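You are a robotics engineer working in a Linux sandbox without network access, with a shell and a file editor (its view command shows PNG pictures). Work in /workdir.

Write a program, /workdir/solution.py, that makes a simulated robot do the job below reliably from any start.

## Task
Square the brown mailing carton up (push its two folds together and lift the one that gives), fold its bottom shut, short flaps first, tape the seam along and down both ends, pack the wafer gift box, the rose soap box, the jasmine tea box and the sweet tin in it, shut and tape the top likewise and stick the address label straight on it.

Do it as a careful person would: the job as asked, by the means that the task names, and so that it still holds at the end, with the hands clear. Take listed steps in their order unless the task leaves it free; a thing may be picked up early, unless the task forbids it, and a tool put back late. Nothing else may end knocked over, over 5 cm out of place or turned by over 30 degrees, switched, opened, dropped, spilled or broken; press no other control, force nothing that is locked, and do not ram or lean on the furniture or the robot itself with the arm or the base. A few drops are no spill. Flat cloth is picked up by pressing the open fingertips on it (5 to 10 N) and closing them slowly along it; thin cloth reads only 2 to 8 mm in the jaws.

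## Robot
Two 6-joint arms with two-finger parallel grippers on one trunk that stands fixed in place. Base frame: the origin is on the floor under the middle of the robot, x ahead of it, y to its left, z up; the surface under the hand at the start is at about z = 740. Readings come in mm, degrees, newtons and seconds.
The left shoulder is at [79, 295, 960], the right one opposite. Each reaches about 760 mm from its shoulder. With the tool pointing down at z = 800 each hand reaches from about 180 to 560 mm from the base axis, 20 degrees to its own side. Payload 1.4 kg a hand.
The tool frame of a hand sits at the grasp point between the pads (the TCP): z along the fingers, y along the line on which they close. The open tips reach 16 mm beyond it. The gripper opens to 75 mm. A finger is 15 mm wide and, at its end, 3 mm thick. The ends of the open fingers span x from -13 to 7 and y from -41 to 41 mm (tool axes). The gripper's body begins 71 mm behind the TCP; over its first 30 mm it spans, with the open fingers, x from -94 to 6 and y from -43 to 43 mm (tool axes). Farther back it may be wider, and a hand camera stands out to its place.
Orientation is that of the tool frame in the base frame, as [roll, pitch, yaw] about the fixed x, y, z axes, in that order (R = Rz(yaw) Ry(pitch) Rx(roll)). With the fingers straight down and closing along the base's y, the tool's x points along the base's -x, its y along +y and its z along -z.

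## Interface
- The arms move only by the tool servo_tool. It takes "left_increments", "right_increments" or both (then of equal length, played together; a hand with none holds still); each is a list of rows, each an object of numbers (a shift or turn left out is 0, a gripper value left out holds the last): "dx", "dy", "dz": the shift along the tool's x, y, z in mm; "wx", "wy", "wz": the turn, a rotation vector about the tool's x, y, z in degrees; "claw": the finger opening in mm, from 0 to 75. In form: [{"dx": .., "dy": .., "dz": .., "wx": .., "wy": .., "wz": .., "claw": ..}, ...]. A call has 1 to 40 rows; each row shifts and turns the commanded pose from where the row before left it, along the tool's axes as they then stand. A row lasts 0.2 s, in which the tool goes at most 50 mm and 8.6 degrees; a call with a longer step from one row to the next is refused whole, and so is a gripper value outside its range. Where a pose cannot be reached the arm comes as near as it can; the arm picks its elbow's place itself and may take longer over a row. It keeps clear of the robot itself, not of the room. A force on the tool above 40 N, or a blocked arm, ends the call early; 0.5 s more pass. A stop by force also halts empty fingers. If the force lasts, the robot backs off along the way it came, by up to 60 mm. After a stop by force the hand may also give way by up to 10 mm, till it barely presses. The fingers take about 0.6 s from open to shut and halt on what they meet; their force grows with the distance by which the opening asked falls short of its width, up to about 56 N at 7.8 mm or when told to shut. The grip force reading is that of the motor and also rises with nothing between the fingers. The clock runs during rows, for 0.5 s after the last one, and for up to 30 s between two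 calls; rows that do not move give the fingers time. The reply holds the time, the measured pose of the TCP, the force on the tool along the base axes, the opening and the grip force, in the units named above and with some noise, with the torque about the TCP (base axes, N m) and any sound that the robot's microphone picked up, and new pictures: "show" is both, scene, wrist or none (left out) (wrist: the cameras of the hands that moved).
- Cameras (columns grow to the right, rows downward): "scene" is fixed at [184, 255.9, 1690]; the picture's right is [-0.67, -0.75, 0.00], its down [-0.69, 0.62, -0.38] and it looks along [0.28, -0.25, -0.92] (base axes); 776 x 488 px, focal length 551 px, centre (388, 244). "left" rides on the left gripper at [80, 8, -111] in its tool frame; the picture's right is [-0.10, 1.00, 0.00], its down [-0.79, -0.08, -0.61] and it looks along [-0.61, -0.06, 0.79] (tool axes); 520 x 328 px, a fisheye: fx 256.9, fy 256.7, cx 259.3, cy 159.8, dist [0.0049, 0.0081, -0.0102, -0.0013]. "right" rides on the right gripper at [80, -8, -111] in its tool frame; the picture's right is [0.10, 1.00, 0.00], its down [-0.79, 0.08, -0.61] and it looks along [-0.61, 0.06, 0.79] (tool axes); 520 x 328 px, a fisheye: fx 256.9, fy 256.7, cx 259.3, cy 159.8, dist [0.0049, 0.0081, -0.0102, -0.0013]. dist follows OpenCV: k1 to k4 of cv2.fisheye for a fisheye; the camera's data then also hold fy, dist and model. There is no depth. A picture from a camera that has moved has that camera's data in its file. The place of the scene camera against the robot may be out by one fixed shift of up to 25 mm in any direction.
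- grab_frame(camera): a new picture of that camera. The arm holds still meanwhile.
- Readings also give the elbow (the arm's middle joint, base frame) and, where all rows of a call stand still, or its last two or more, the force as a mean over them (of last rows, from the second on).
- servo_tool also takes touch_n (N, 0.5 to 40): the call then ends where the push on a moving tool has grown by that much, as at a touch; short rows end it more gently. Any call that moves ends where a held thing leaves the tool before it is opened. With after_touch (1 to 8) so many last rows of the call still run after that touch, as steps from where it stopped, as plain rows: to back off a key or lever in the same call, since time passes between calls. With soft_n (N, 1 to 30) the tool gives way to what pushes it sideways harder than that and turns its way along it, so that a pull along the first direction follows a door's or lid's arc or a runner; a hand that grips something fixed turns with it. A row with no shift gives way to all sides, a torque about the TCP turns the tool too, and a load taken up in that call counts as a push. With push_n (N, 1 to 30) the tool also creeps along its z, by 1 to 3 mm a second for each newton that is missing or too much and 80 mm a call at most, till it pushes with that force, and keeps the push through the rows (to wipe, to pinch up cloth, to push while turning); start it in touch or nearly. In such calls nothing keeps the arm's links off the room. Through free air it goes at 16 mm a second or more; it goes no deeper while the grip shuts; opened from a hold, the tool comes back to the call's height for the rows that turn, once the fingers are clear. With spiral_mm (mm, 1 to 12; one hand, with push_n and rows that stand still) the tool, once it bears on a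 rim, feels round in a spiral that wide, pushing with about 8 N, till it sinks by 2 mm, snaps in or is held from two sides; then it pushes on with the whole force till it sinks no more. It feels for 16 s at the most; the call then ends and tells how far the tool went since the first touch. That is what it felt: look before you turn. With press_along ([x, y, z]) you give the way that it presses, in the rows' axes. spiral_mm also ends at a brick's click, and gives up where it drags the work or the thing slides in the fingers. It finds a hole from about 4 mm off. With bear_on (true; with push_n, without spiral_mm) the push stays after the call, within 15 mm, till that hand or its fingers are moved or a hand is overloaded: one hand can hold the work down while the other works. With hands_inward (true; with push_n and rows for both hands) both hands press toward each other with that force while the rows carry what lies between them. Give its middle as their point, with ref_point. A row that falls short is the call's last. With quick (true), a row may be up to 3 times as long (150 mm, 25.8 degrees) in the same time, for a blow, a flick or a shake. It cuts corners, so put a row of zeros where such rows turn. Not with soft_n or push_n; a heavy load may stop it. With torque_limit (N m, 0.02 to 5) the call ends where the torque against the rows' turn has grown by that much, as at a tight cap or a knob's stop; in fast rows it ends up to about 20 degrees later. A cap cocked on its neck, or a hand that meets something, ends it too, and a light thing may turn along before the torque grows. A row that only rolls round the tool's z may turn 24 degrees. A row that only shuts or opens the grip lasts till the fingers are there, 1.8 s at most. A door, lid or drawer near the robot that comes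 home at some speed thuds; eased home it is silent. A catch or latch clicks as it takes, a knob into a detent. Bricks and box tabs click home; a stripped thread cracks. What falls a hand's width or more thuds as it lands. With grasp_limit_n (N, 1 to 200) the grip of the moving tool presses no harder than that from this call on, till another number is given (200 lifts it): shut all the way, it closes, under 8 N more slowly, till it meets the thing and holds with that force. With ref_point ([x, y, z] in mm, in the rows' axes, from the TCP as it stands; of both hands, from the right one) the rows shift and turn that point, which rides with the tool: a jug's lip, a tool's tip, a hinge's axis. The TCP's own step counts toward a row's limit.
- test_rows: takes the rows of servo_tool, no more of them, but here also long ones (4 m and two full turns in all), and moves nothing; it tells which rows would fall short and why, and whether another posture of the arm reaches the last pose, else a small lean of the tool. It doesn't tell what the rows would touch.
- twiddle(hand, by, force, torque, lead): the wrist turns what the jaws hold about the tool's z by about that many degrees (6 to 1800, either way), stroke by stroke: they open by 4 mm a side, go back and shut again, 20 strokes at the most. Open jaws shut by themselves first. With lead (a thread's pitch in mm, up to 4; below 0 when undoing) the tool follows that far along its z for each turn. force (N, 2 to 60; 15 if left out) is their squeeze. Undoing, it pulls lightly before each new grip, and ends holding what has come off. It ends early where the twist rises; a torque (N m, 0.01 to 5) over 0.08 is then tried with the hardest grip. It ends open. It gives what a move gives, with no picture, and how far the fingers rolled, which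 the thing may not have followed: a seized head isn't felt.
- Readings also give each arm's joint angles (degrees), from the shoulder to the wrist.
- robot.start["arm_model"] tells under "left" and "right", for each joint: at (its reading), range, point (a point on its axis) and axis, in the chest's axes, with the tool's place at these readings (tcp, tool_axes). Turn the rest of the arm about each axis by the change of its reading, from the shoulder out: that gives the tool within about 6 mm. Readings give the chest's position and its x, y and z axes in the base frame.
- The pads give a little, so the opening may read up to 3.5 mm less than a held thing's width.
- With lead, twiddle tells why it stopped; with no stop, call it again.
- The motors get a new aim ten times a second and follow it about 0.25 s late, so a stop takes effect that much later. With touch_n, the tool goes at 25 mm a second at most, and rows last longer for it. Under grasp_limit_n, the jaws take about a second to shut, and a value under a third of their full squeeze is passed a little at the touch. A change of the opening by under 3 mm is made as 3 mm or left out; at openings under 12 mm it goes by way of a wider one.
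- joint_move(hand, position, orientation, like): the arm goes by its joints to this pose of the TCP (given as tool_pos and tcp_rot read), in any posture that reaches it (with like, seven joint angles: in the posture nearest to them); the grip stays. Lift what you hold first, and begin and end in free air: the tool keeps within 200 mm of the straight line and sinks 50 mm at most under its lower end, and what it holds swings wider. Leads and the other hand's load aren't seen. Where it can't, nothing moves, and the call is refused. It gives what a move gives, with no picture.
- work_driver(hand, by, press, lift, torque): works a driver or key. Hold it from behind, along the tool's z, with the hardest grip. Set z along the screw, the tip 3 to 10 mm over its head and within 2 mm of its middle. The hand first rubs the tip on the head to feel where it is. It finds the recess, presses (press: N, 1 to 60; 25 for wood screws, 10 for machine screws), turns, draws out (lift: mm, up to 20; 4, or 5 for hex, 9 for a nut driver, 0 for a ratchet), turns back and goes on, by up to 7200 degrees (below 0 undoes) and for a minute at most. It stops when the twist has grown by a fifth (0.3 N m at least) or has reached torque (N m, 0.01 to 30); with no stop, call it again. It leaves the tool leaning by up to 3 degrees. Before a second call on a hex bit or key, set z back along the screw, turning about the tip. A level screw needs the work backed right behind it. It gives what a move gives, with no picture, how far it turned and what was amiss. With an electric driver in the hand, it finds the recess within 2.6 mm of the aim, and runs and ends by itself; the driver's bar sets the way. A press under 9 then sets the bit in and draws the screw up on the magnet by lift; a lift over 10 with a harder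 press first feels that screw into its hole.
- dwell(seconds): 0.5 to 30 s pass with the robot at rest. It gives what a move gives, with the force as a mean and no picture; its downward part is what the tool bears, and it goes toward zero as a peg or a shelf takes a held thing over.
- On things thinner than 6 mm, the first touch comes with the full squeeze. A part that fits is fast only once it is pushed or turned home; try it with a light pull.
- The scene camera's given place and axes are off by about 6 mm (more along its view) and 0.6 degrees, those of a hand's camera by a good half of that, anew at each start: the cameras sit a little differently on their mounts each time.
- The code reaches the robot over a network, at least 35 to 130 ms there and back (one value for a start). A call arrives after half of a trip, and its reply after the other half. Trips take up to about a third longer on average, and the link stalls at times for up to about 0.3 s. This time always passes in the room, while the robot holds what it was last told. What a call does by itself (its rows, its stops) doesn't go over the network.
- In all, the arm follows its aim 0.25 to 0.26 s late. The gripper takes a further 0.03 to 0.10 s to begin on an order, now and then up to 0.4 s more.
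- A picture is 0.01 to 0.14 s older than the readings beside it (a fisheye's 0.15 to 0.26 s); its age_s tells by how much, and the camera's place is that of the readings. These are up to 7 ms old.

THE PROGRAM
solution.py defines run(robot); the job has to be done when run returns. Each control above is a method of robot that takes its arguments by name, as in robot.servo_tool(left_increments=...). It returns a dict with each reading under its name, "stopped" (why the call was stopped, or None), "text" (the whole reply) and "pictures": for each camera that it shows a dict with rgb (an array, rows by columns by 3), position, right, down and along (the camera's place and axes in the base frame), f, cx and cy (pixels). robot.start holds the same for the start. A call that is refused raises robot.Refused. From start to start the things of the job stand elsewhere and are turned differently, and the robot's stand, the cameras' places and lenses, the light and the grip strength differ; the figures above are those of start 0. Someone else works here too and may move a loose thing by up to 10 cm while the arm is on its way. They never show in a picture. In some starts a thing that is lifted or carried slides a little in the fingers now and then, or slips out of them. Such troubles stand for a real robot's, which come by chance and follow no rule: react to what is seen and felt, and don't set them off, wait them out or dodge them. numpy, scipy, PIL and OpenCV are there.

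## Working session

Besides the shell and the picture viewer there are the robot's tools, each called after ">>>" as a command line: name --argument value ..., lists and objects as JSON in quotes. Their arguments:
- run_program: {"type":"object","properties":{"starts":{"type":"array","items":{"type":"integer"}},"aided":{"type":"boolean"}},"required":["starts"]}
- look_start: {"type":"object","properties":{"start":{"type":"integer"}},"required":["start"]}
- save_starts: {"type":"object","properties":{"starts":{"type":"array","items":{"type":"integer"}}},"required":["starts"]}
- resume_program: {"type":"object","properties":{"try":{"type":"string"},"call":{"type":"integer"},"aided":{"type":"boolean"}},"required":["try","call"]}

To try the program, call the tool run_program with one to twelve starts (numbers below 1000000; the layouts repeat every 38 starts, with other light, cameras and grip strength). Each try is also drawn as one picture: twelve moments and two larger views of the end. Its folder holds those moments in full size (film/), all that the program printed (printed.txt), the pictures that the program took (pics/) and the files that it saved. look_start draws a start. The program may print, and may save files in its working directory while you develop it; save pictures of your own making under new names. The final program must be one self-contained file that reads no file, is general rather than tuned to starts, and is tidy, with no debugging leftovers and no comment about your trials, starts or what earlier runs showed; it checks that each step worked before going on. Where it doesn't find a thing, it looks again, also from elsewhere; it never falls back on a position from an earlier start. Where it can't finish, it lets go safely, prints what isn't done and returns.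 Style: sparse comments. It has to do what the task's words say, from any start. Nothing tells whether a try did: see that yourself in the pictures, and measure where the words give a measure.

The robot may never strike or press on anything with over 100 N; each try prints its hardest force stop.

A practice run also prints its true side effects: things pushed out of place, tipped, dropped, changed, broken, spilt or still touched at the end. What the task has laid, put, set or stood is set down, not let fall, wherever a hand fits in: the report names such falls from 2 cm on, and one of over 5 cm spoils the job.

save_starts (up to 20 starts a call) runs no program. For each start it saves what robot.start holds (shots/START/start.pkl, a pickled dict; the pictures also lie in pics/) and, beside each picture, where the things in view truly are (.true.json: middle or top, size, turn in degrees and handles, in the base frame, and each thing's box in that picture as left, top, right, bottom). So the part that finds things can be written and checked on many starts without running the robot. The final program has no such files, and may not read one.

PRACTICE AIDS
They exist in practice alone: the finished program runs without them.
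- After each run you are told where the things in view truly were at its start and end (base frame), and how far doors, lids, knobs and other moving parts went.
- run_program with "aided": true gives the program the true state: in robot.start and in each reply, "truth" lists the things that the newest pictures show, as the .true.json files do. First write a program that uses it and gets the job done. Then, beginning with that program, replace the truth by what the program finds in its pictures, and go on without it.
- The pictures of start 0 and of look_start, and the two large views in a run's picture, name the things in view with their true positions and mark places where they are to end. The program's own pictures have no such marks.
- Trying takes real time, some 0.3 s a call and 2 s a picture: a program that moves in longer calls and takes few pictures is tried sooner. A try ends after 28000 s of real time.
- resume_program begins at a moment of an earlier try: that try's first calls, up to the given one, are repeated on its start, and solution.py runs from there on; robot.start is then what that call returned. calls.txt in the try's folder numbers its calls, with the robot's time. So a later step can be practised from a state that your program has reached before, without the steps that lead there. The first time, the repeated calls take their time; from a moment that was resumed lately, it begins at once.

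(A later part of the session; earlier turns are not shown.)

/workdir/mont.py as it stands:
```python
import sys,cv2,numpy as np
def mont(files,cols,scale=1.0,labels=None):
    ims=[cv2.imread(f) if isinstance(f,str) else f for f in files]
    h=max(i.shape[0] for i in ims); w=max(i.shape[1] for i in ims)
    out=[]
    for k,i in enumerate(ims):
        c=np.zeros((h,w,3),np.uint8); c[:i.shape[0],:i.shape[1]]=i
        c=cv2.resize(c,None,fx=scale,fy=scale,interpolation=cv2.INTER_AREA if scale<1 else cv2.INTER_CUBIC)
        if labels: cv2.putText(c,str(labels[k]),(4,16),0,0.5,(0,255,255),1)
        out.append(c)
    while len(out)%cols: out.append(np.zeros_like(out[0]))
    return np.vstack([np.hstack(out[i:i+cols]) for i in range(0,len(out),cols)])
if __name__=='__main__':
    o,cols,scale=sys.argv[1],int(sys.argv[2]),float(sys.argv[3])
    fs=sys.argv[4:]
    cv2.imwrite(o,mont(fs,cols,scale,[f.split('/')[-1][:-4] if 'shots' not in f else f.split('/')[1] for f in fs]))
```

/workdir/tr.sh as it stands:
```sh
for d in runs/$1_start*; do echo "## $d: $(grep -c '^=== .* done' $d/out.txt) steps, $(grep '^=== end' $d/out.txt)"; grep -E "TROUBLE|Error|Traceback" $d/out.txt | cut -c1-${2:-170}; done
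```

```bash
cd /workdir && ls && sh tr.sh 092
```

```text
cb.py
cp.py
cq.py
crop.py
dall.sh
dev.py
dry.py
ed.py
ends.py
fl.py
kin.py
lay.py
layouts.pkl
mont.py
o.sh
old
order.txt
ov.py
pics
rd.py
runs
s.sh
shots
show.py
solution.py
src
start0
sv.py
sv2.py
t.sh
tp.py
tr.sh
ts.py
up.py
v
xb.py
## runs/092_start231: 16 steps, === end at call 827
=== TROUBLE in seal: the gun is not to be seen [bring/look] at call 168 (no readings)
## runs/092_start269: 4 steps, === end at call 454 (no readings)
=== TROUBLE in stand_up: the carton is not where it was [confirm] at call 155 (no readings)
=== TROUBLE in seal: the carton is not where it was [fold_short/confirm] at call 180 (no readings)
=== TROUBLE in seal: the carton is not where it was [fold_long/confirm] at call 282 (no readings)
=== TROUBLE in seal: the carton is not where it was [turn/carry/confirm] at call 357 (no readings)
=== TROUBLE in seal: the carton is not where it was [turn/carry/confirm] at call 382 (no readings)
=== TROUBLE in seal: the carton is not where it was [turn/carry/confirm] at call 421 (no readings)
=== TROUBLE in seal: the carton is not where it was [turn/carry/confirm] at call 454 (no readings)
## runs/092_start3854: 16 steps, === end at call 701
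=== TROUBLE in seal: the carton is not where it was [tape/confirm] at call 156 (no readings)
## runs/092_start5539: 16 steps, === end at call 677
=== TROUBLE in square_up: the carton did not give [] at call 46
## runs/092_start5779: 16 steps, === end at call 851
=== TROUBLE in make_room: the jasmine tea box slipped out of the fingers [bring/put/travel] at call 56
```

```bash
cd /workdir && wc -l src/* && diff -r src /tmp/src_091 && echo same && cat rd.py tr.sh s.sh o.sh cp.py
```

```text
   181 src/arms.py
   203 src/base.py
   316 src/bench.py
   224 src/cam.py
   478 src/carton.py
   111 src/dbg.py
   189 src/eyes.py
    58 src/job.py
   139 src/label.py
    74 src/pack.py
   108 src/room.py
   142 src/shapes.py
   155 src/tape.py
    51 src/truth.py
     1 src/x.py
  2430 total
same
import glob
def rd(run):
    a,_,b=str(run).partition('.')
    return sorted(glob.glob(f'/workdir/runs/{int(a):03d}_start{b or "*"}'))[0]
if __name__=='__main__':
    import sys; print(rd(sys.argv[1]))
for d in runs/$1_start*; do echo "## $d: $(grep -c '^=== .* done' $d/out.txt) steps, $(grep '^=== end' $d/out.txt)"; grep -E "TROUBLE|Error|Traceback" $d/out.txt | cut -c1-${2:-170}; done
# s.sh RUN.START from to [width]
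sh /workdir/o.sh $1 ${4:-150} | awk -v a=$2 -v b=$3 '/^#[0-9]/{n=substr($1,2)+0} n>=a&&n<=b' | sed 's/ \(rose\|wafer\|jasmine\|sweet\) [a-z]* *\[[^;]*;\?//g'
cat $(python3 /workdir/rd.py $1)/out.txt | grep -v "TEXT \['taken'\]" | sed 's/<module>.//; s/np.float64//g' | cut -c1-${2:-190}
# cp.py RUN cols scale call:cam[:x0,y0,x1,y1] ... pictures by CALL number (nearest at or after)
import sys,pickle,cv2
from mont import mont
from rd import rd
ims=[];N=[];logs={}
run=sys.argv[1]; box=None
for a in sys.argv[4:]:
    if ':' not in a: run=a; continue
    if run not in logs: logs[run]=pickle.load(open(rd(run)+'/log.pkl','rb'))
    L=logs[run]; n,cam,*b=a.split(':'); n=int(n); cam=dict(s='scene',l='left',r='right')[cam[0]]
    if b: box=[int(x) for x in b[0].split(',')] if b[0] else None
    while not(L[n] and cam in (L[n].get('pictures') or {})): n+=1
    i=L[n]['pictures'][cam]['rgb'][...,::-1].copy()
    if box: i=i[box[1]:box[3],box[0]:box[2]]
    ims.append(i.copy()); N.append('%s %d%s'%(run,n,cam[0]))
m=mont(ims,int(sys.argv[2]),float(sys.argv[3]),N); print(m.shape); cv2.imwrite('v/a.png',m)
```

```bash
cd /workdir && cat src/bench.py
```

```text
# ---------------------------------------------------------------- finding, picking and placing

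def stance(hand, x, y, z, yaw, lean, roll):
    return pose((x, y * SIDE[hand], z), down(yaw * SIDE[hand], lean, roll * SIDE[hand]))


AHEAD, INWARD, OUTWARD = (270, 150, 950, -10, 0, 0), (400, 310, 985, -75, 12, 15), (350, 130, 965, 35, 0, -25)
PARKED = (300, 420, 980, 0, 5, -20)
BESIDE = ((380, 420, 978, 5, 9, -22), (400, 470, 985, 20, 10, -25))
ASIDE = (220, 520, 985, -20, 10, 10)
ELSEWHERE = (PARKED, (420, 400, 985, 30, 15, -25), ASIDE, (260, 380, 985, -60, 30, 0), (60, 575, 990, 15, 0, 0))


def near(A, B, distance, angle):
    return np.all(np.less(apart(A, B), (distance, angle)))


class Bench:
    """Knows where the things on the table are, and moves them about."""

    def __init__(self, robot):
        self.robot, self.room = robot, Room()
        self.arms = Arms(robot, self.room)
        self.eyes = Eyes(robot, self.arms)
        self.spot = None
        self.reserved, self.homes, self.failed = [], {}, []

    def note(self, name, T, *shapes):
        """Remembers a thing's place, with its likeliest shape first."""
        if shapes:
            self.eyes.shapes[name], self.eyes.doubts[name] = shapes[0], shapes
        self.eyes.places[name], self.room.solids[name] = T, self.eyes.shapes[name].blocks(T)
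        if name == "carton":
            corners = self.eyes.shapes[name].corners
            self.room.solids[HOLLOW] = [block(T, corners.min(0) + 12, corners.max(0) - 12)]

    def forget(self, name):
        del self.eyes.places[name], self.room.solids[name]
        self.eyes.doubts[name] = LIES.get(name)

    def park(self, *hands, place=PARKED):
        for h in hands:
            if not near(self.arms.aim[h], stance(h, *place), 5, 5):
                self.arms.travel(h, stance(h, *place), claw=None if self.arms.load[h] else 75, rest=1)

    def make_way(self, hand, poses):
        """Parks the other hand clear of these poses."""
        def gap(place):
            other = self.arms.balls(OTHER[hand], solve(OTHER[hand], stance(OTHER[hand], *place))[0])
            return balls_gap(self.arms.balls(hand, solve(hand, poses)[0]), other).min()

        self.park(OTHER[hand], place=max((PARKED, ASIDE), key=lambda place: min(gap(place), 40)))

    def survey(self):
        """Looks over the table from several postures, and learns from that where everything is."""
        self.eyes.view("scene")
        readings = [self.arms.reading]
        for left, right in ((AHEAD, AHEAD), (INWARD, OUTWARD), (OUTWARD, INWARD), (PARKED, PARKED)):
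            self.arms.move({LEFT: stance(LEFT, *left), RIGHT: stance(RIGHT, *right)}, claw=75, rest=2, show="wrist")
            readings.append(self.arms.reading)
        self.take_stock(readings)
        for name, T in list(self.eyes.places.items()):
            self.note(name, T)
        for name in SHAPES.keys() - self.eyes.places.keys() - {"leaflet"}:
            self.look(name)
        return True

    def take_stock(self, readings):
        arms, eyes = self.arms, self.eyes

        def views():
            return [eyes.view("scene", readings[k]) for k in (0, -1)] + [eyes.view(h, r) for r in readings[1:] for h in HANDS]

        eyes.reset()
        eyes.learn_mounts(readings[1:])
        guess = eyes.candidates("flat carton", SHAPES["flat carton"], views())[0]
        eyes.learn_colours(views(), guess)
        if not any(eyes.locate("flat carton", [view], guess) for view in views()):
            raise Trouble("the carton is not to be seen")
        eyes.learn_colours(views(), eyes.places["flat carton"])
        eyes.learn_flaws(views(), (32, 24, 16, 10, 6))
        for name in SHAPES:
            eyes.locate(name, views(), eyes.places.get(name))
        share = eyes.learn_flaws(views(), (8, 5, 3, 2, 2))
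        print('survey share', share)
        if share < 0.4:
            raise Trouble("the pictures do not agree")
        arms.aim = {h: arms.at(h) for h in HANDS}
        eyes.learn_table(views())

    def glance(self, name, cameras=("scene", *HANDS), guess=None):
        views = [self.eyes.view(camera) for camera in cameras]
        found = self.eyes.locate(name, views, self.eyes.places.get(name) if guess is None else guess)
        if found:
            self.note(name, found["T"])
        return found

    def look(self, name, cameras=("scene", *HANDS), guess=None):
        """Where a thing is now. If it does not show from here, the free hands look from elsewhere."""
        found = self.glance(name, cameras, guess)
        for place in ELSEWHERE:
            if found:
                break
            for h in HANDS:
                if h in cameras and not self.arms.load[h] and (place is PARKED or self.arms.ease(h, stance(h, *place)) > 3):
                    self.park(h, place=place)
            found = self.glance(name, guess=guess) or self.eyes.locate(name, [self.eyes.view(c) for c in ("scene", *HANDS)])
        if not found:
            raise Trouble("the %s is not to be seen" % name)
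        self.note(name, found["T"])
        return found["T"]

    def look_round(self):
        self.park(*HANDS)
        for name in (*LIES, "feeder"):
            if name in self.eyes.places or name == "gun":
                self.glance(name)

    def elbow_room(self, points, *skip):
        return self.room.gap(points + 30 * UP, 0, ("table", "robot", *skip))

    def footprint(self, name, T):
        corners = self.eyes.shapes[name].outline
        outline = np.vstack([np.linspace(a, b, int(norm(b - a) / 30) + 1, endpoint=False)
                             for a, b in zip(corners, np.roll(corners, 1, 0))] + [corners.mean(0)])
        return apply(T, np.c_[outline, np.zeros(len(outline))])

    def out_of_way(self, name, T):
        """How far a thing here is from the space that the carton needs."""
        points = self.footprint(name, T)
        return np.min([norm(points - self.spot[:3, 3]) - 135] + [block_gap(b, points) for b in self.reserved], (0, -1))

    def room_for(self, name, T):
        points = self.footprint(name, T)
        return np.min([self.eyes.on_table(points), self.elbow_room(points, name), self.out_of_way(name, T)], 0)

    def gape(self, name):
        return min(self.eyes.shapes[name].width + 34, 75)

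    def grip_ease(self, name, hand, tools):
        """The ease of tool poses at a thing. It is lower near those at which a grip has failed."""
        ease = self.arms.ease(hand, np.stack([tools, raised(tools, 70)], -3), (name,), self.gape(name), other=False)
        for T in (T for h, T in self.failed if h == hand):
            alike = (norm((tools - T)[..., :3, 3]) < 25) & (norm((tools - T)[..., :3, :3]).max(-1) < 0.2)
            ease = np.where(alike, np.minimum(ease, 4) - 3, ease)
        return ease

    def hover(self, name, hand, above):
        """Goes to a pose in a thing's frame, and tells whether the thing is still there. In doubt, a look from afar decides."""
        planned, shape = self.eyes.places[name], self.eyes.shapes[name]

        def unmoved():
            return near(self.eyes.places[name], planned, 20, 10) and self.eyes.shapes[name] is shape

        self.arms.travel(hand, planned @ above, claw=75, rest=1)
        found = self.glance(name, ("scene", hand))
        if not (found and (unmoved() or found["merit"] > 20)):
            self.park(hand)
            self.look(name)
            if unmoved():
                self.arms.travel(hand, self.eyes.places[name] @ above)
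        self.eyes.doubts[name] = LIES[name]
        return unmoved()

    def pick(self, name, hand, grip, lift=60):
        """Takes a thing by a grip in its own frame, and tells whether that worked."""
        if not self.hover(name, hand, raised(grip, 70)):
            return False
        arms, T, shape = self.arms, self.eyes.places[name], self.eyes.shapes[name]
        self.failed.append((hand, T @ grip))
        arms.go(hand, raised(T @ grip, 42), claw=self.gape(name), speed=100)
        arms.settle(hand, T @ grip, 2.5)
        if near(arms.at(hand), T @ grip, 7, 6) and -5 < arms.grip(hand, 0, grasp_limit_n=shape.squeeze) - shape.width < 12:
            arms.load[hand] = dict(shape.load(grip), name=name, taken=T)
            self.failed.pop()
            self.homes.setdefault(name, T)
            self.forget(name)
        else:
            arms.grip(hand, 75)
        arms.go(hand, raised(T @ grip, lift if arms.load[hand] else 70), speed=100)
        return bool(arms.load[hand])

    def draw_near(self, name):
        """Draws a good that lies too far out for a grip toward an arm, with one finger's pad on its top edge."""
        arms, T, shape = self.arms, self.eyes.places[name], self.eyes.shapes[name]
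        out = {h: T[:2, 3] - (60, 300 * SIDE[h]) for h in HANDS}
        height = shape.corners[:, 2].max()
        opening = min(height - 8, 30)

        def way(hand, skew, lean, twist):
            line = placed(*T[:2, 3], atan(*out[hand][::-1]) + skew) @ pose((-100, 0, height))
            local = inv(T @ shape.lie) @ raised(line, -10)
            edge = line @ pose((shape.parts[0].hit(local[:3, 3], local[:3, 0]), 0, 0))
            points = [(-15, 0, 50), (-15, 0, 9), (12, 0, 9), (12, 0, 0), (-45, 0, 0), (-50, 0, 50)]
            return edge @ tips(points, down(0, lean) @ rz(twist)) @ pose((0, -np.sign(twist) * opening / 2, 0))

        def slant(style):
            """The pad gets farthest onto the top if the hand comes steeply, and square to a side."""
            hand, skew, lean, _ = style
            return abs(wrap(atan(*out[hand][::-1]) + skew - heading(T), 90)) + lean

        eases = {style: arms.ease(style[0], way(*style), (name,), opening, other=False)
                 for style in product(HANDS, (0, -15, 15, -30, 30), (54, 62, 46), (-80, 80))}
        if min(map(norm, out.values())) < 650 or max(eases.values()) < -4:
            return False
        style = choose(sorted(eases, key=slant), eases.get, "draw it near", 2)
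        hand, path = style[0], way(*style)
        self.make_way(hand, path)
        if self.hover(name, hand, inv(T) @ raised(path[0], 45)):
            arms.go(hand, path[0], claw=opening, speed=60)
            arms.go(hand, [*path[1:3], *pressing(hand, path[3:5], -3.5 * UP)], speed=35)
            arms.go(hand, path[5])
        self.park(hand)
        return True

    def put(self, hand, T, drag=False):
        arms, load = self.arms, self.arms.load[hand]
        name, goal = load["name"], T @ load["grip"]
        if drag:
            arms.go(hand, raised(goal, 6), speed=60, turn=25)
        else:
            arms.travel(hand, raised(goal, 60))
            arms.settle(hand, raised(goal, 14), 4)
        arms.load[hand] = None
        arms.go(hand, raised(arms.aim[hand], -7 if drag else -15), speed=50, rest=1)
        arms.grip(hand, self.gape(name))
        if T[2, 2] > 0.99:
            self.note(name, T, self.eyes.shapes[name])
            return arms.go(hand, raised(goal, 70), speed=150)
        clear = goal @ pose(-45 * UP)
        arms.go(hand, [clear, raised(clear, 110)], speed=80)
        self.park(hand)

    def grips(self, name, askew=False):
        """Grips in the thing's frame that keep clear of it, with what speaks against each. They reach past the tin's axis."""
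        shape = self.eyes.shapes[name]
        slants = [(-30, -20, -10, 0, 10, 20, 30), (-24, -12, 0, 12, 24)] if askew else [[0], [0]]
        hold, turn, lean, roll, skew = np.array(list(product(range(len(shape.holds)), shape.turns, (-15, 0, 12, 25, 38, 50), *slants))).T
        grips = pose(R=rz(turn * (hold > 0))) @ tips(np.array(shape.holds)[hold], down(skew + turn * (hold == 0), lean, roll))
        if name == "sweet tin":
            grips[:, :2, 3] += 12 * grips[:, :2, 2]
        balls = hand_balls(RIGHT, self.gape(name))
        clear = np.min([block_gap(b, apply(raised(grips, z), balls[:, :3])) - balls[:, 3]
                        for b in shape.blocks(pose()) for z in (0, 10)], (0, -1)) > -3
        return grips[clear], (0.3 * hold + np.abs(lean - 12) / 200 + 1.5 * askew + (roll ** 2 + skew ** 2) / 900)[clear]

    def plan_shift(self, name, T, wanted):
        """The first of the cheapest series of regrips that ends at a wanted place, or that tips a fallen thing over."""
        tipped = self.eyes.shapes[name].tipped
        places = placed(*np.mgrid[100:700:35, -700:560:35, 0:360:15].reshape(3, -1)) @ pose(R=rz(heading(T)))
        crowded = worry(self.room_for(name, places) / 3 - (4 if tipped is None else 10), 5)
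        places, crowded = places[crowded < np.inf], crowded[crowded < np.inf]
        if tipped is None:
            places, crowded = np.vstack([places, [self.homes.get(name, T)]]), np.r_[crowded, 3]
            to_go = crowded + wanted(places)
        else:
            places, crowded, to_go = np.vstack([places, places @ tipped]), np.r_[crowded, crowded], np.r_[crowded + np.inf, crowded]
        ways = [(h, grip, cost, worry(self.grip_ease(name, h, places @ grip))) for h in HANDS for grip, cost in zip(*self.grips(name))]
        for _, _, cost, strain in ways * 3:
            to_go = np.minimum(to_go, crowded + strain + 1 + cost + (strain + to_go).min())
        far = norm(places[:, :2, 3] - T[:2, 3]) + 1.5 * norm(rotvec(T[:3, :3].T @ places[:, :3, :3]))
        to_go += far / 1500
        moves = [(cost + worry(self.grip_ease(name, h, T @ grip)) + strain + to_go, places, h, grip, False)
                 for h, grip, cost, strain in ways]
        close = (far < 130) & (places[:, 2, 2] > 0.99)
        grips, costs = self.grips(name, askew=True)
        for h in HANDS if close.any() else ():
            first = costs + worry(self.grip_ease(name, h, T @ grips))
            moves += [(first[k] + worry(self.grip_ease(name, h, places[close] @ grips[k])) + to_go[close], places[close], h, grips[k], True)
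                      for k in np.argsort(first)[:25]]
        totals, places, hand, grip, drag = min(moves, key=lambda move: move[0].min())
        print('   shift', name, hand, 'drag' * drag, 'cost %.1f' % totals.min(), np.int_(T[:2, 3]), int(heading(T)), '->', np.int_(places[totals.argmin()][:2, 3]), int(heading(places[totals.argmin()])), 'z', grip[:3, 2])
        return totals.min(), hand, grip, places[totals.argmin()], drag

    def bring(self, name, wanted):
        """Moves a thing till it lies on its proper face at a place that costs little. Grips that are askew only drag it."""
        moves, drawn = 0, None
        for _ in range(9):
            T = self.look(name)
            if self.eyes.shapes[name].tipped is None and wanted(T[None])[0] < 0.7 + 0.6 * moves:
                return moves
            cost, hand, grip, goal, drag = self.plan_shift(name, T, wanted)
            unfit = name == "sweet tin" or drawn is not None and near(T, drawn, 10, 20)
            if cost > (30 if unfit else 6) and name in GOODS and self.draw_near(name):
                drawn = T
                continue
            if cost == np.inf:
                raise Trouble("no room or reach to move the " + name)
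            self.make_way(hand, np.array([T, goal]) @ grip)
            if self.pick(name, hand, grip, 6 if drag else 60):
                self.failed += [(hand, T @ grip)] * drag
                self.put(hand, goal, drag)
                moves += 1
        raise Trouble("the %s cannot be brought to its place" % name)

    def let_go(self):
        """Backs off, puts down what is held, and parks the hands."""
        arms = self.arms
        for h in (RIGHT, LEFT):
            with suppress(Trouble):
                opening = min(arms.opening(h) + 16, 75) if arms.shut[h] and not arms.load[h] else None
                arms.go(h, arms.at(h), claw=opening)
                if self.room.gap(*arms.balls(h), ("robot",)) < 60:
                    ways = [raised(arms.at(h) @ pose(-back * UP), up) for back, up in ((20, 75), (25, 40), (45, 10), (0, 45), (20, 0))]
                    arms.go(h, choose(ways, lambda T: arms.motors(h, T)[1], "back off", 1), speed=80)
        for h in (LEFT, RIGHT):
            with suppress(Trouble):
                if arms.load[h] and "taken" in arms.load[h]:
                    self.put(h, arms.load[h]["taken"])
                self.park(h)
        for h in HANDS:
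            with suppress(Trouble):
                self.park(h)
            arms.jump(h, stance(h, *PARKED))
```

```bash
cd /workdir && cat src/eyes.py
```

```text
# ---------------------------------------------------------------- seeing

class Eyes:
    """Finds the things in the pictures, and learns from them how the cameras and the arms are truly set."""

    def __init__(self, robot, arms):
        self.robot, self.arms = robot, arms
        self.gain = dict.fromkeys(("scene", *HANDS), np.ones(3))
        self.reset()

    def reset(self):
        self.arms.flaws = dict.fromkeys(HANDS, FLAWLESS)
        self.askew = dict.fromkeys(("scene", *HANDS), pose())
        self.places, self.shapes, self.doubts = {}, dict(SHAPES), {}
        self.table = vec((-100, -900), (1100, -900), (1100, 900), (-100, 900))

    def view(self, camera, reading=None):
        reading = reading or self.arms.reading
        if camera not in reading["pictures"]:
            reading["pictures"][camera] = self.robot.grab_frame(camera=camera)["pictures"][camera]
        view = View(reading["pictures"][camera], self.gain[camera])
        view.camera = camera
        if camera in HANDS:
            view.motors = solve(camera, read_pose(reading, camera))[0]
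            view.given = inv(read_pose(reading, camera)) @ view.given
        view.T = self.camera_pose(view)
        view.hide_part(BEAM)
        for hand in HANDS:
            T, half = self.arms.at(hand, reading), reading[hand + "_opening"] / 2
            if hand != camera:
                view.hide_balls(*arm_balls(hand, solve(hand, T)[0], hand_balls(hand, 2 * half)))
                continue
            finger = [*product((-16, 5), (half, half + 8), (17,)), *product((-90, 0), (half, half + 30), (-45, -72))]
            hulls = finger, finger * vec(1, -1, 1), list(product((-94, 0), (-47, 0, 47), (-63, -150)))
            view.clear *= 1 - view.silhouette(apply(T, corners) for corners in hulls)
        return view

    def camera_pose(self, view):
        holder = self.arms.truly(view.camera, view.motors) if view.camera in HANDS else pose()
        return holder @ view.given @ self.askew[view.camera]

    def others(self, name):
        return [(part, T @ P) for other, T in self.places.items() if other != name for shape in [self.shapes[other]]
                for part, P in zip(shape.parts, shape.arrange(shape.angles))]

    def refine(self, name, shape, views, guess):
        def frame(x):
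            return guess @ pose((x[0], x[1], 0), rz(x[2]))

        x, count, share = fit(views, shape.parts, lambda x: frame(x) @ shape.arrange(x[3:]), (0, 0, 0, *shape.angles),
                              (30, 30, np.ptp(shape.yaws) / 8, *shape.leeway), others=self.others(name))
        colour = self.colour_score(shape, views, frame(x)[None])[0]
        share *= np.clip(min(count / 24, colour / 15), 0, 1)
        if name in LIES and "carton" in self.places:
            corners = apply(inv(self.places["carton"]) @ frame(x), shape.corners)
            share *= (np.abs(corners[:, :2]) + (8 if name in GOODS else 40) > (HALF_W, HALF_L)).any(1).all()
        merit = float(share) ** 2 * count * shape.odds
        if name == "carton":
            merit *= self.card_covered(views, shape.parts, frame(x) @ shape.arrange(x[3:])) ** 8
        return dict(T=frame(x), shape=shape, angles=x[3:], count=count, colour=colour, share=share, merit=merit)

    def card_covered(self, views, parts, poses):
        """By how many the brown pixels outnumber the others where these parts would show."""
        hulls = [apply(T, part.corners) for part, T in zip(parts, poses)]
        brown = [(2 * np.maximum(v.likeness("card"), v.likeness("tape")) - 1) * v.clear * v.silhouette(hulls) for v in views]
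        return max(sum(float(b.sum()) for b in brown), 1)

    def carton_moved(self):
        """Whether the carton's outline fits the scene clearly better somewhere else."""
        shape, view, ways = self.shapes["carton"], self.view("scene"), rz(np.arange(0, 360, 45))[:, :, 0]
        poses = self.places["carton"] @ shape.arrange(shape.angles)
        view.clear *= 1 - view.silhouette(apply(T, part.corners) for part, T in self.others("carton"))
        here, *elsewhere = (self.card_covered([view], shape.parts, shifted(poses, step)) for step in (0 * UP, *25 * ways, *70 * ways))
        print('   moved?', int(max(elsewhere) - here))
        return max(elsewhere) > here + 900

    def colour_score(self, shape, views, poses, thinning=1):
        return sum(view.evidence(colour, apply(poses, points[::thinning])).sum(1) for view in views for colour, points in shape.probes)

    def candidates(self, name, shape, views, guess=None):
        """The poses at which the thing's colours fit the pictures best."""
        near, spread = (placed(550, 0, 0), 720) if guess is None else (guess, 140)
        step = max(7, np.ptp(shape.outline, axis=0).min() / 12)
        colour, points = shape.probes[0]
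        middle = points.mean(0) * (1, 1, 0)
        grid = np.mgrid[-spread:spread:step, -spread:spread:step, 0:1].reshape(3, -1).T + apply(near, middle)
        grid = grid[self.on_table(grid[:, None]) > (-60 if name in GOODS else -120)]
        if name in GOODS and "gun" in self.places:
            gun = self.shapes["gun"].balls
            grid = grid[(norm((grid[:, None] - apply(self.places["gun"], gun[:, :3]))[..., :2]) > gun[:, 3] + 8).all(1)]
        ring = rz(vec(0, 90, 180, 270)) @ vec(1.6 * step, 0, points[:, 2].mean())
        score = sum(view.evidence(colour, grid[:, None] + ring).sum(1) for view in views)
        yaws = np.arange(*shape.yaws, min(12, 3000 / np.ptp(shape.outline, axis=0).max())) + heading(near) * (name in ("carton", *GOODS))
        poses = (pose(grid[np.argsort(-score)[:shape.doubt], None], rz(yaws)) @ pose(-middle)).reshape(-1, 4, 4)
        for thinning, keep in ((5, 1500), (1, 400)):
            poses = poses[np.argsort(-self.colour_score(shape, views, poses, thinning))[:keep]]
        picked = []
        for T in poses:
            if len(picked) < 6 and all(np.any(np.greater(apart(T, P), (3 * step, 30))) for P in picked):
                picked.append(T)
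        return picked

    def locate(self, name, views, guess=None):
        """Tries the guess first, then its surroundings; with no guess, the whole table. Of shapes in doubt, the best wins."""
        shapes = self.doubts.get(name) or [self.shapes[name]]
        if name != "carton" and "carton" in self.places:
            for view in views:
                carton = view.silhouette([apply(self.places["carton"], self.shapes["carton"].corners)])
                view.clear *= 1 - cv2.erode(carton * view.likeness("tape"), np.ones((3, 3)))
        tries = [] if guess is None else [self.refine(name, shape, views, guess) for shape in shapes]
        if not any(t["share"] > 0.7 for t in tries):
            for shape in shapes:
                for T in self.candidates(name, shape, views, guess):
                    tries.append(self.refine(name, shape, views, T))
                    if tries[-1]["share"] > 0.7:
                        break
        found = max(tries, key=lambda t: t["merit"])
        print('  ',name,[(t['count'],round(float(t['share']),2),int(t['colour']),shapes.index(t['shape'])) for t in sorted(tries,key=lambda t:-t["merit"])[:3]],np.int_(found['T'][:2,3]),int(heading(found['T'])),np.int_(found['angles']))
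        if found["share"] < 0.42 or name not in GOODS and found["merit"] < 8:
            return None
        self.places[name], self.shapes[name], self.doubts[name] = found["T"], found["shape"], None
        self.shapes[name].angles = found["angles"]
        return found

    def learn_mounts(self, readings):
        parts, poses = finger_shape()
        for hand in HANDS:
            views = [View(r["pictures"][hand]) for r in readings]
            given = inv(read_pose(readings[0], hand)) @ views[0].T
            for view in views:
                view.T = given
            x = fit(views, parts, lambda x: poses, (0, 0, 0), (4, 4, 4), cameras=lambda x: [given @ pose(x)] * len(views))[0]
            self.askew[hand] = pose(x)

    def learn_colours(self, views, F):
        """Balances each camera so that the flat carton has the same brown in all of them."""
        points = apply(F, list(product(range(-100, 101, 20), range(-230, 81, 20), [10])))
        for camera in self.gain:
            seen = np.vstack([sample(v.rgb, v.project(points))[v.evidence("card", points) > 0.3]
                              for v in views if v.camera == camera])
            if len(seen) > 10:
                gain = self.gain[camera] * vec(0.72, 0.564, 0.396) / np.median(seen, 0)
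                self.gain[camera] = np.clip(gain / gain.mean(), 0.78, 1.25) * np.clip(gain.mean(), 0.8, 2)

    def learn_flaws(self, views, reaches):
        """Fits the joints' zero errors, the cameras' errors and the things' places to all the views at once.
        The tool is known to be read well where it stood at the start."""
        names, askew, places = list(self.places), dict(self.askew), dict(self.places)
        flaws = self.arms.flaws
        home = {h: solve(h, read_pose(self.robot.start, h))[0] for h in HANDS}

        def cameras(x):
            self.askew["scene"] = pose(x[:3], turned(x[3:6]))
            for hand, v in zip(HANDS, x[6:36].reshape(2, 15)):
                self.askew[hand] = pose(askew[hand][:3, 3], turned(v[:3]))
                flaws[hand] = pose((0, 0, 0), turned(v[3:6])), v[9:]
                miss = (self.arms.truly(hand, home[hand]) - chain(hand, home[hand])[0])[:3, 3]
                flaws[hand] = shifted(flaws[hand][0], v[6:9] - miss), v[9:]
            return [self.camera_pose(view) for view in views]

        def place(x):
            for name, v in zip(names, x[36:].reshape(-1, 3)):
                self.places[name] = places[name] @ pose((v[0], v[1], 0), rz(v[2]))
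            return np.vstack([self.places[n] @ self.shapes[n].arrange(self.shapes[n].angles) for n in names])

        usual = [0, 0, 0, 0, -0.7, 0, 2, 0, 1, 0, 0.5, 0, 0, 0, 0]
        leeway = [0.5, 0.5, 0.5, 0.5, 1, 0.1, 5, 5, 5, 0.5, 1.3, 1.3, 6, 1.3, 7]
        x, _, share = fit(views, [p for n in names for p in self.shapes[n].parts], place,
                          [0] * 6 + usual * 2 + [0, 0, 0] * len(names),
                          [20] * 3 + [1] * 3 + leeway * 2 + [60, 60, 10] * len(names), reaches, cameras)
        cameras(x)
        place(x)
        return share

    def learn_table(self, views):
        grid = np.moveaxis(np.mgrid[0:1100:5, -800:800:5, TABLE:TABLE + 1][..., 0], 0, -1)
        votes = sum(view.evidence("table", grid) for view in views)
        patches, _ = ndimage.label(ndimage.binary_opening(votes > 0.5, iterations=3))
        sizes = np.bincount(patches.ravel())
        green = grid[(patches > 0) & (sizes[patches] > 0.1 * sizes[1:].max())]
        covered = apply(self.places["flat carton"], list(product((-110, 110), (-240, 90), [0])))
        self.table = cv2.convexHull(np.float32(np.vstack([green, covered])[:, :2]))[:, 0]

    def on_table(self, points):
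        """How far within the table's edge the outermost of the points lies."""
        inward = unit(np.roll(self.table, -1, 0) - self.table)[:, ::-1] * (-1, 1)
        return (points[..., :2] @ inward.T - (self.table * inward).sum(1)).min((-1, -2))
```

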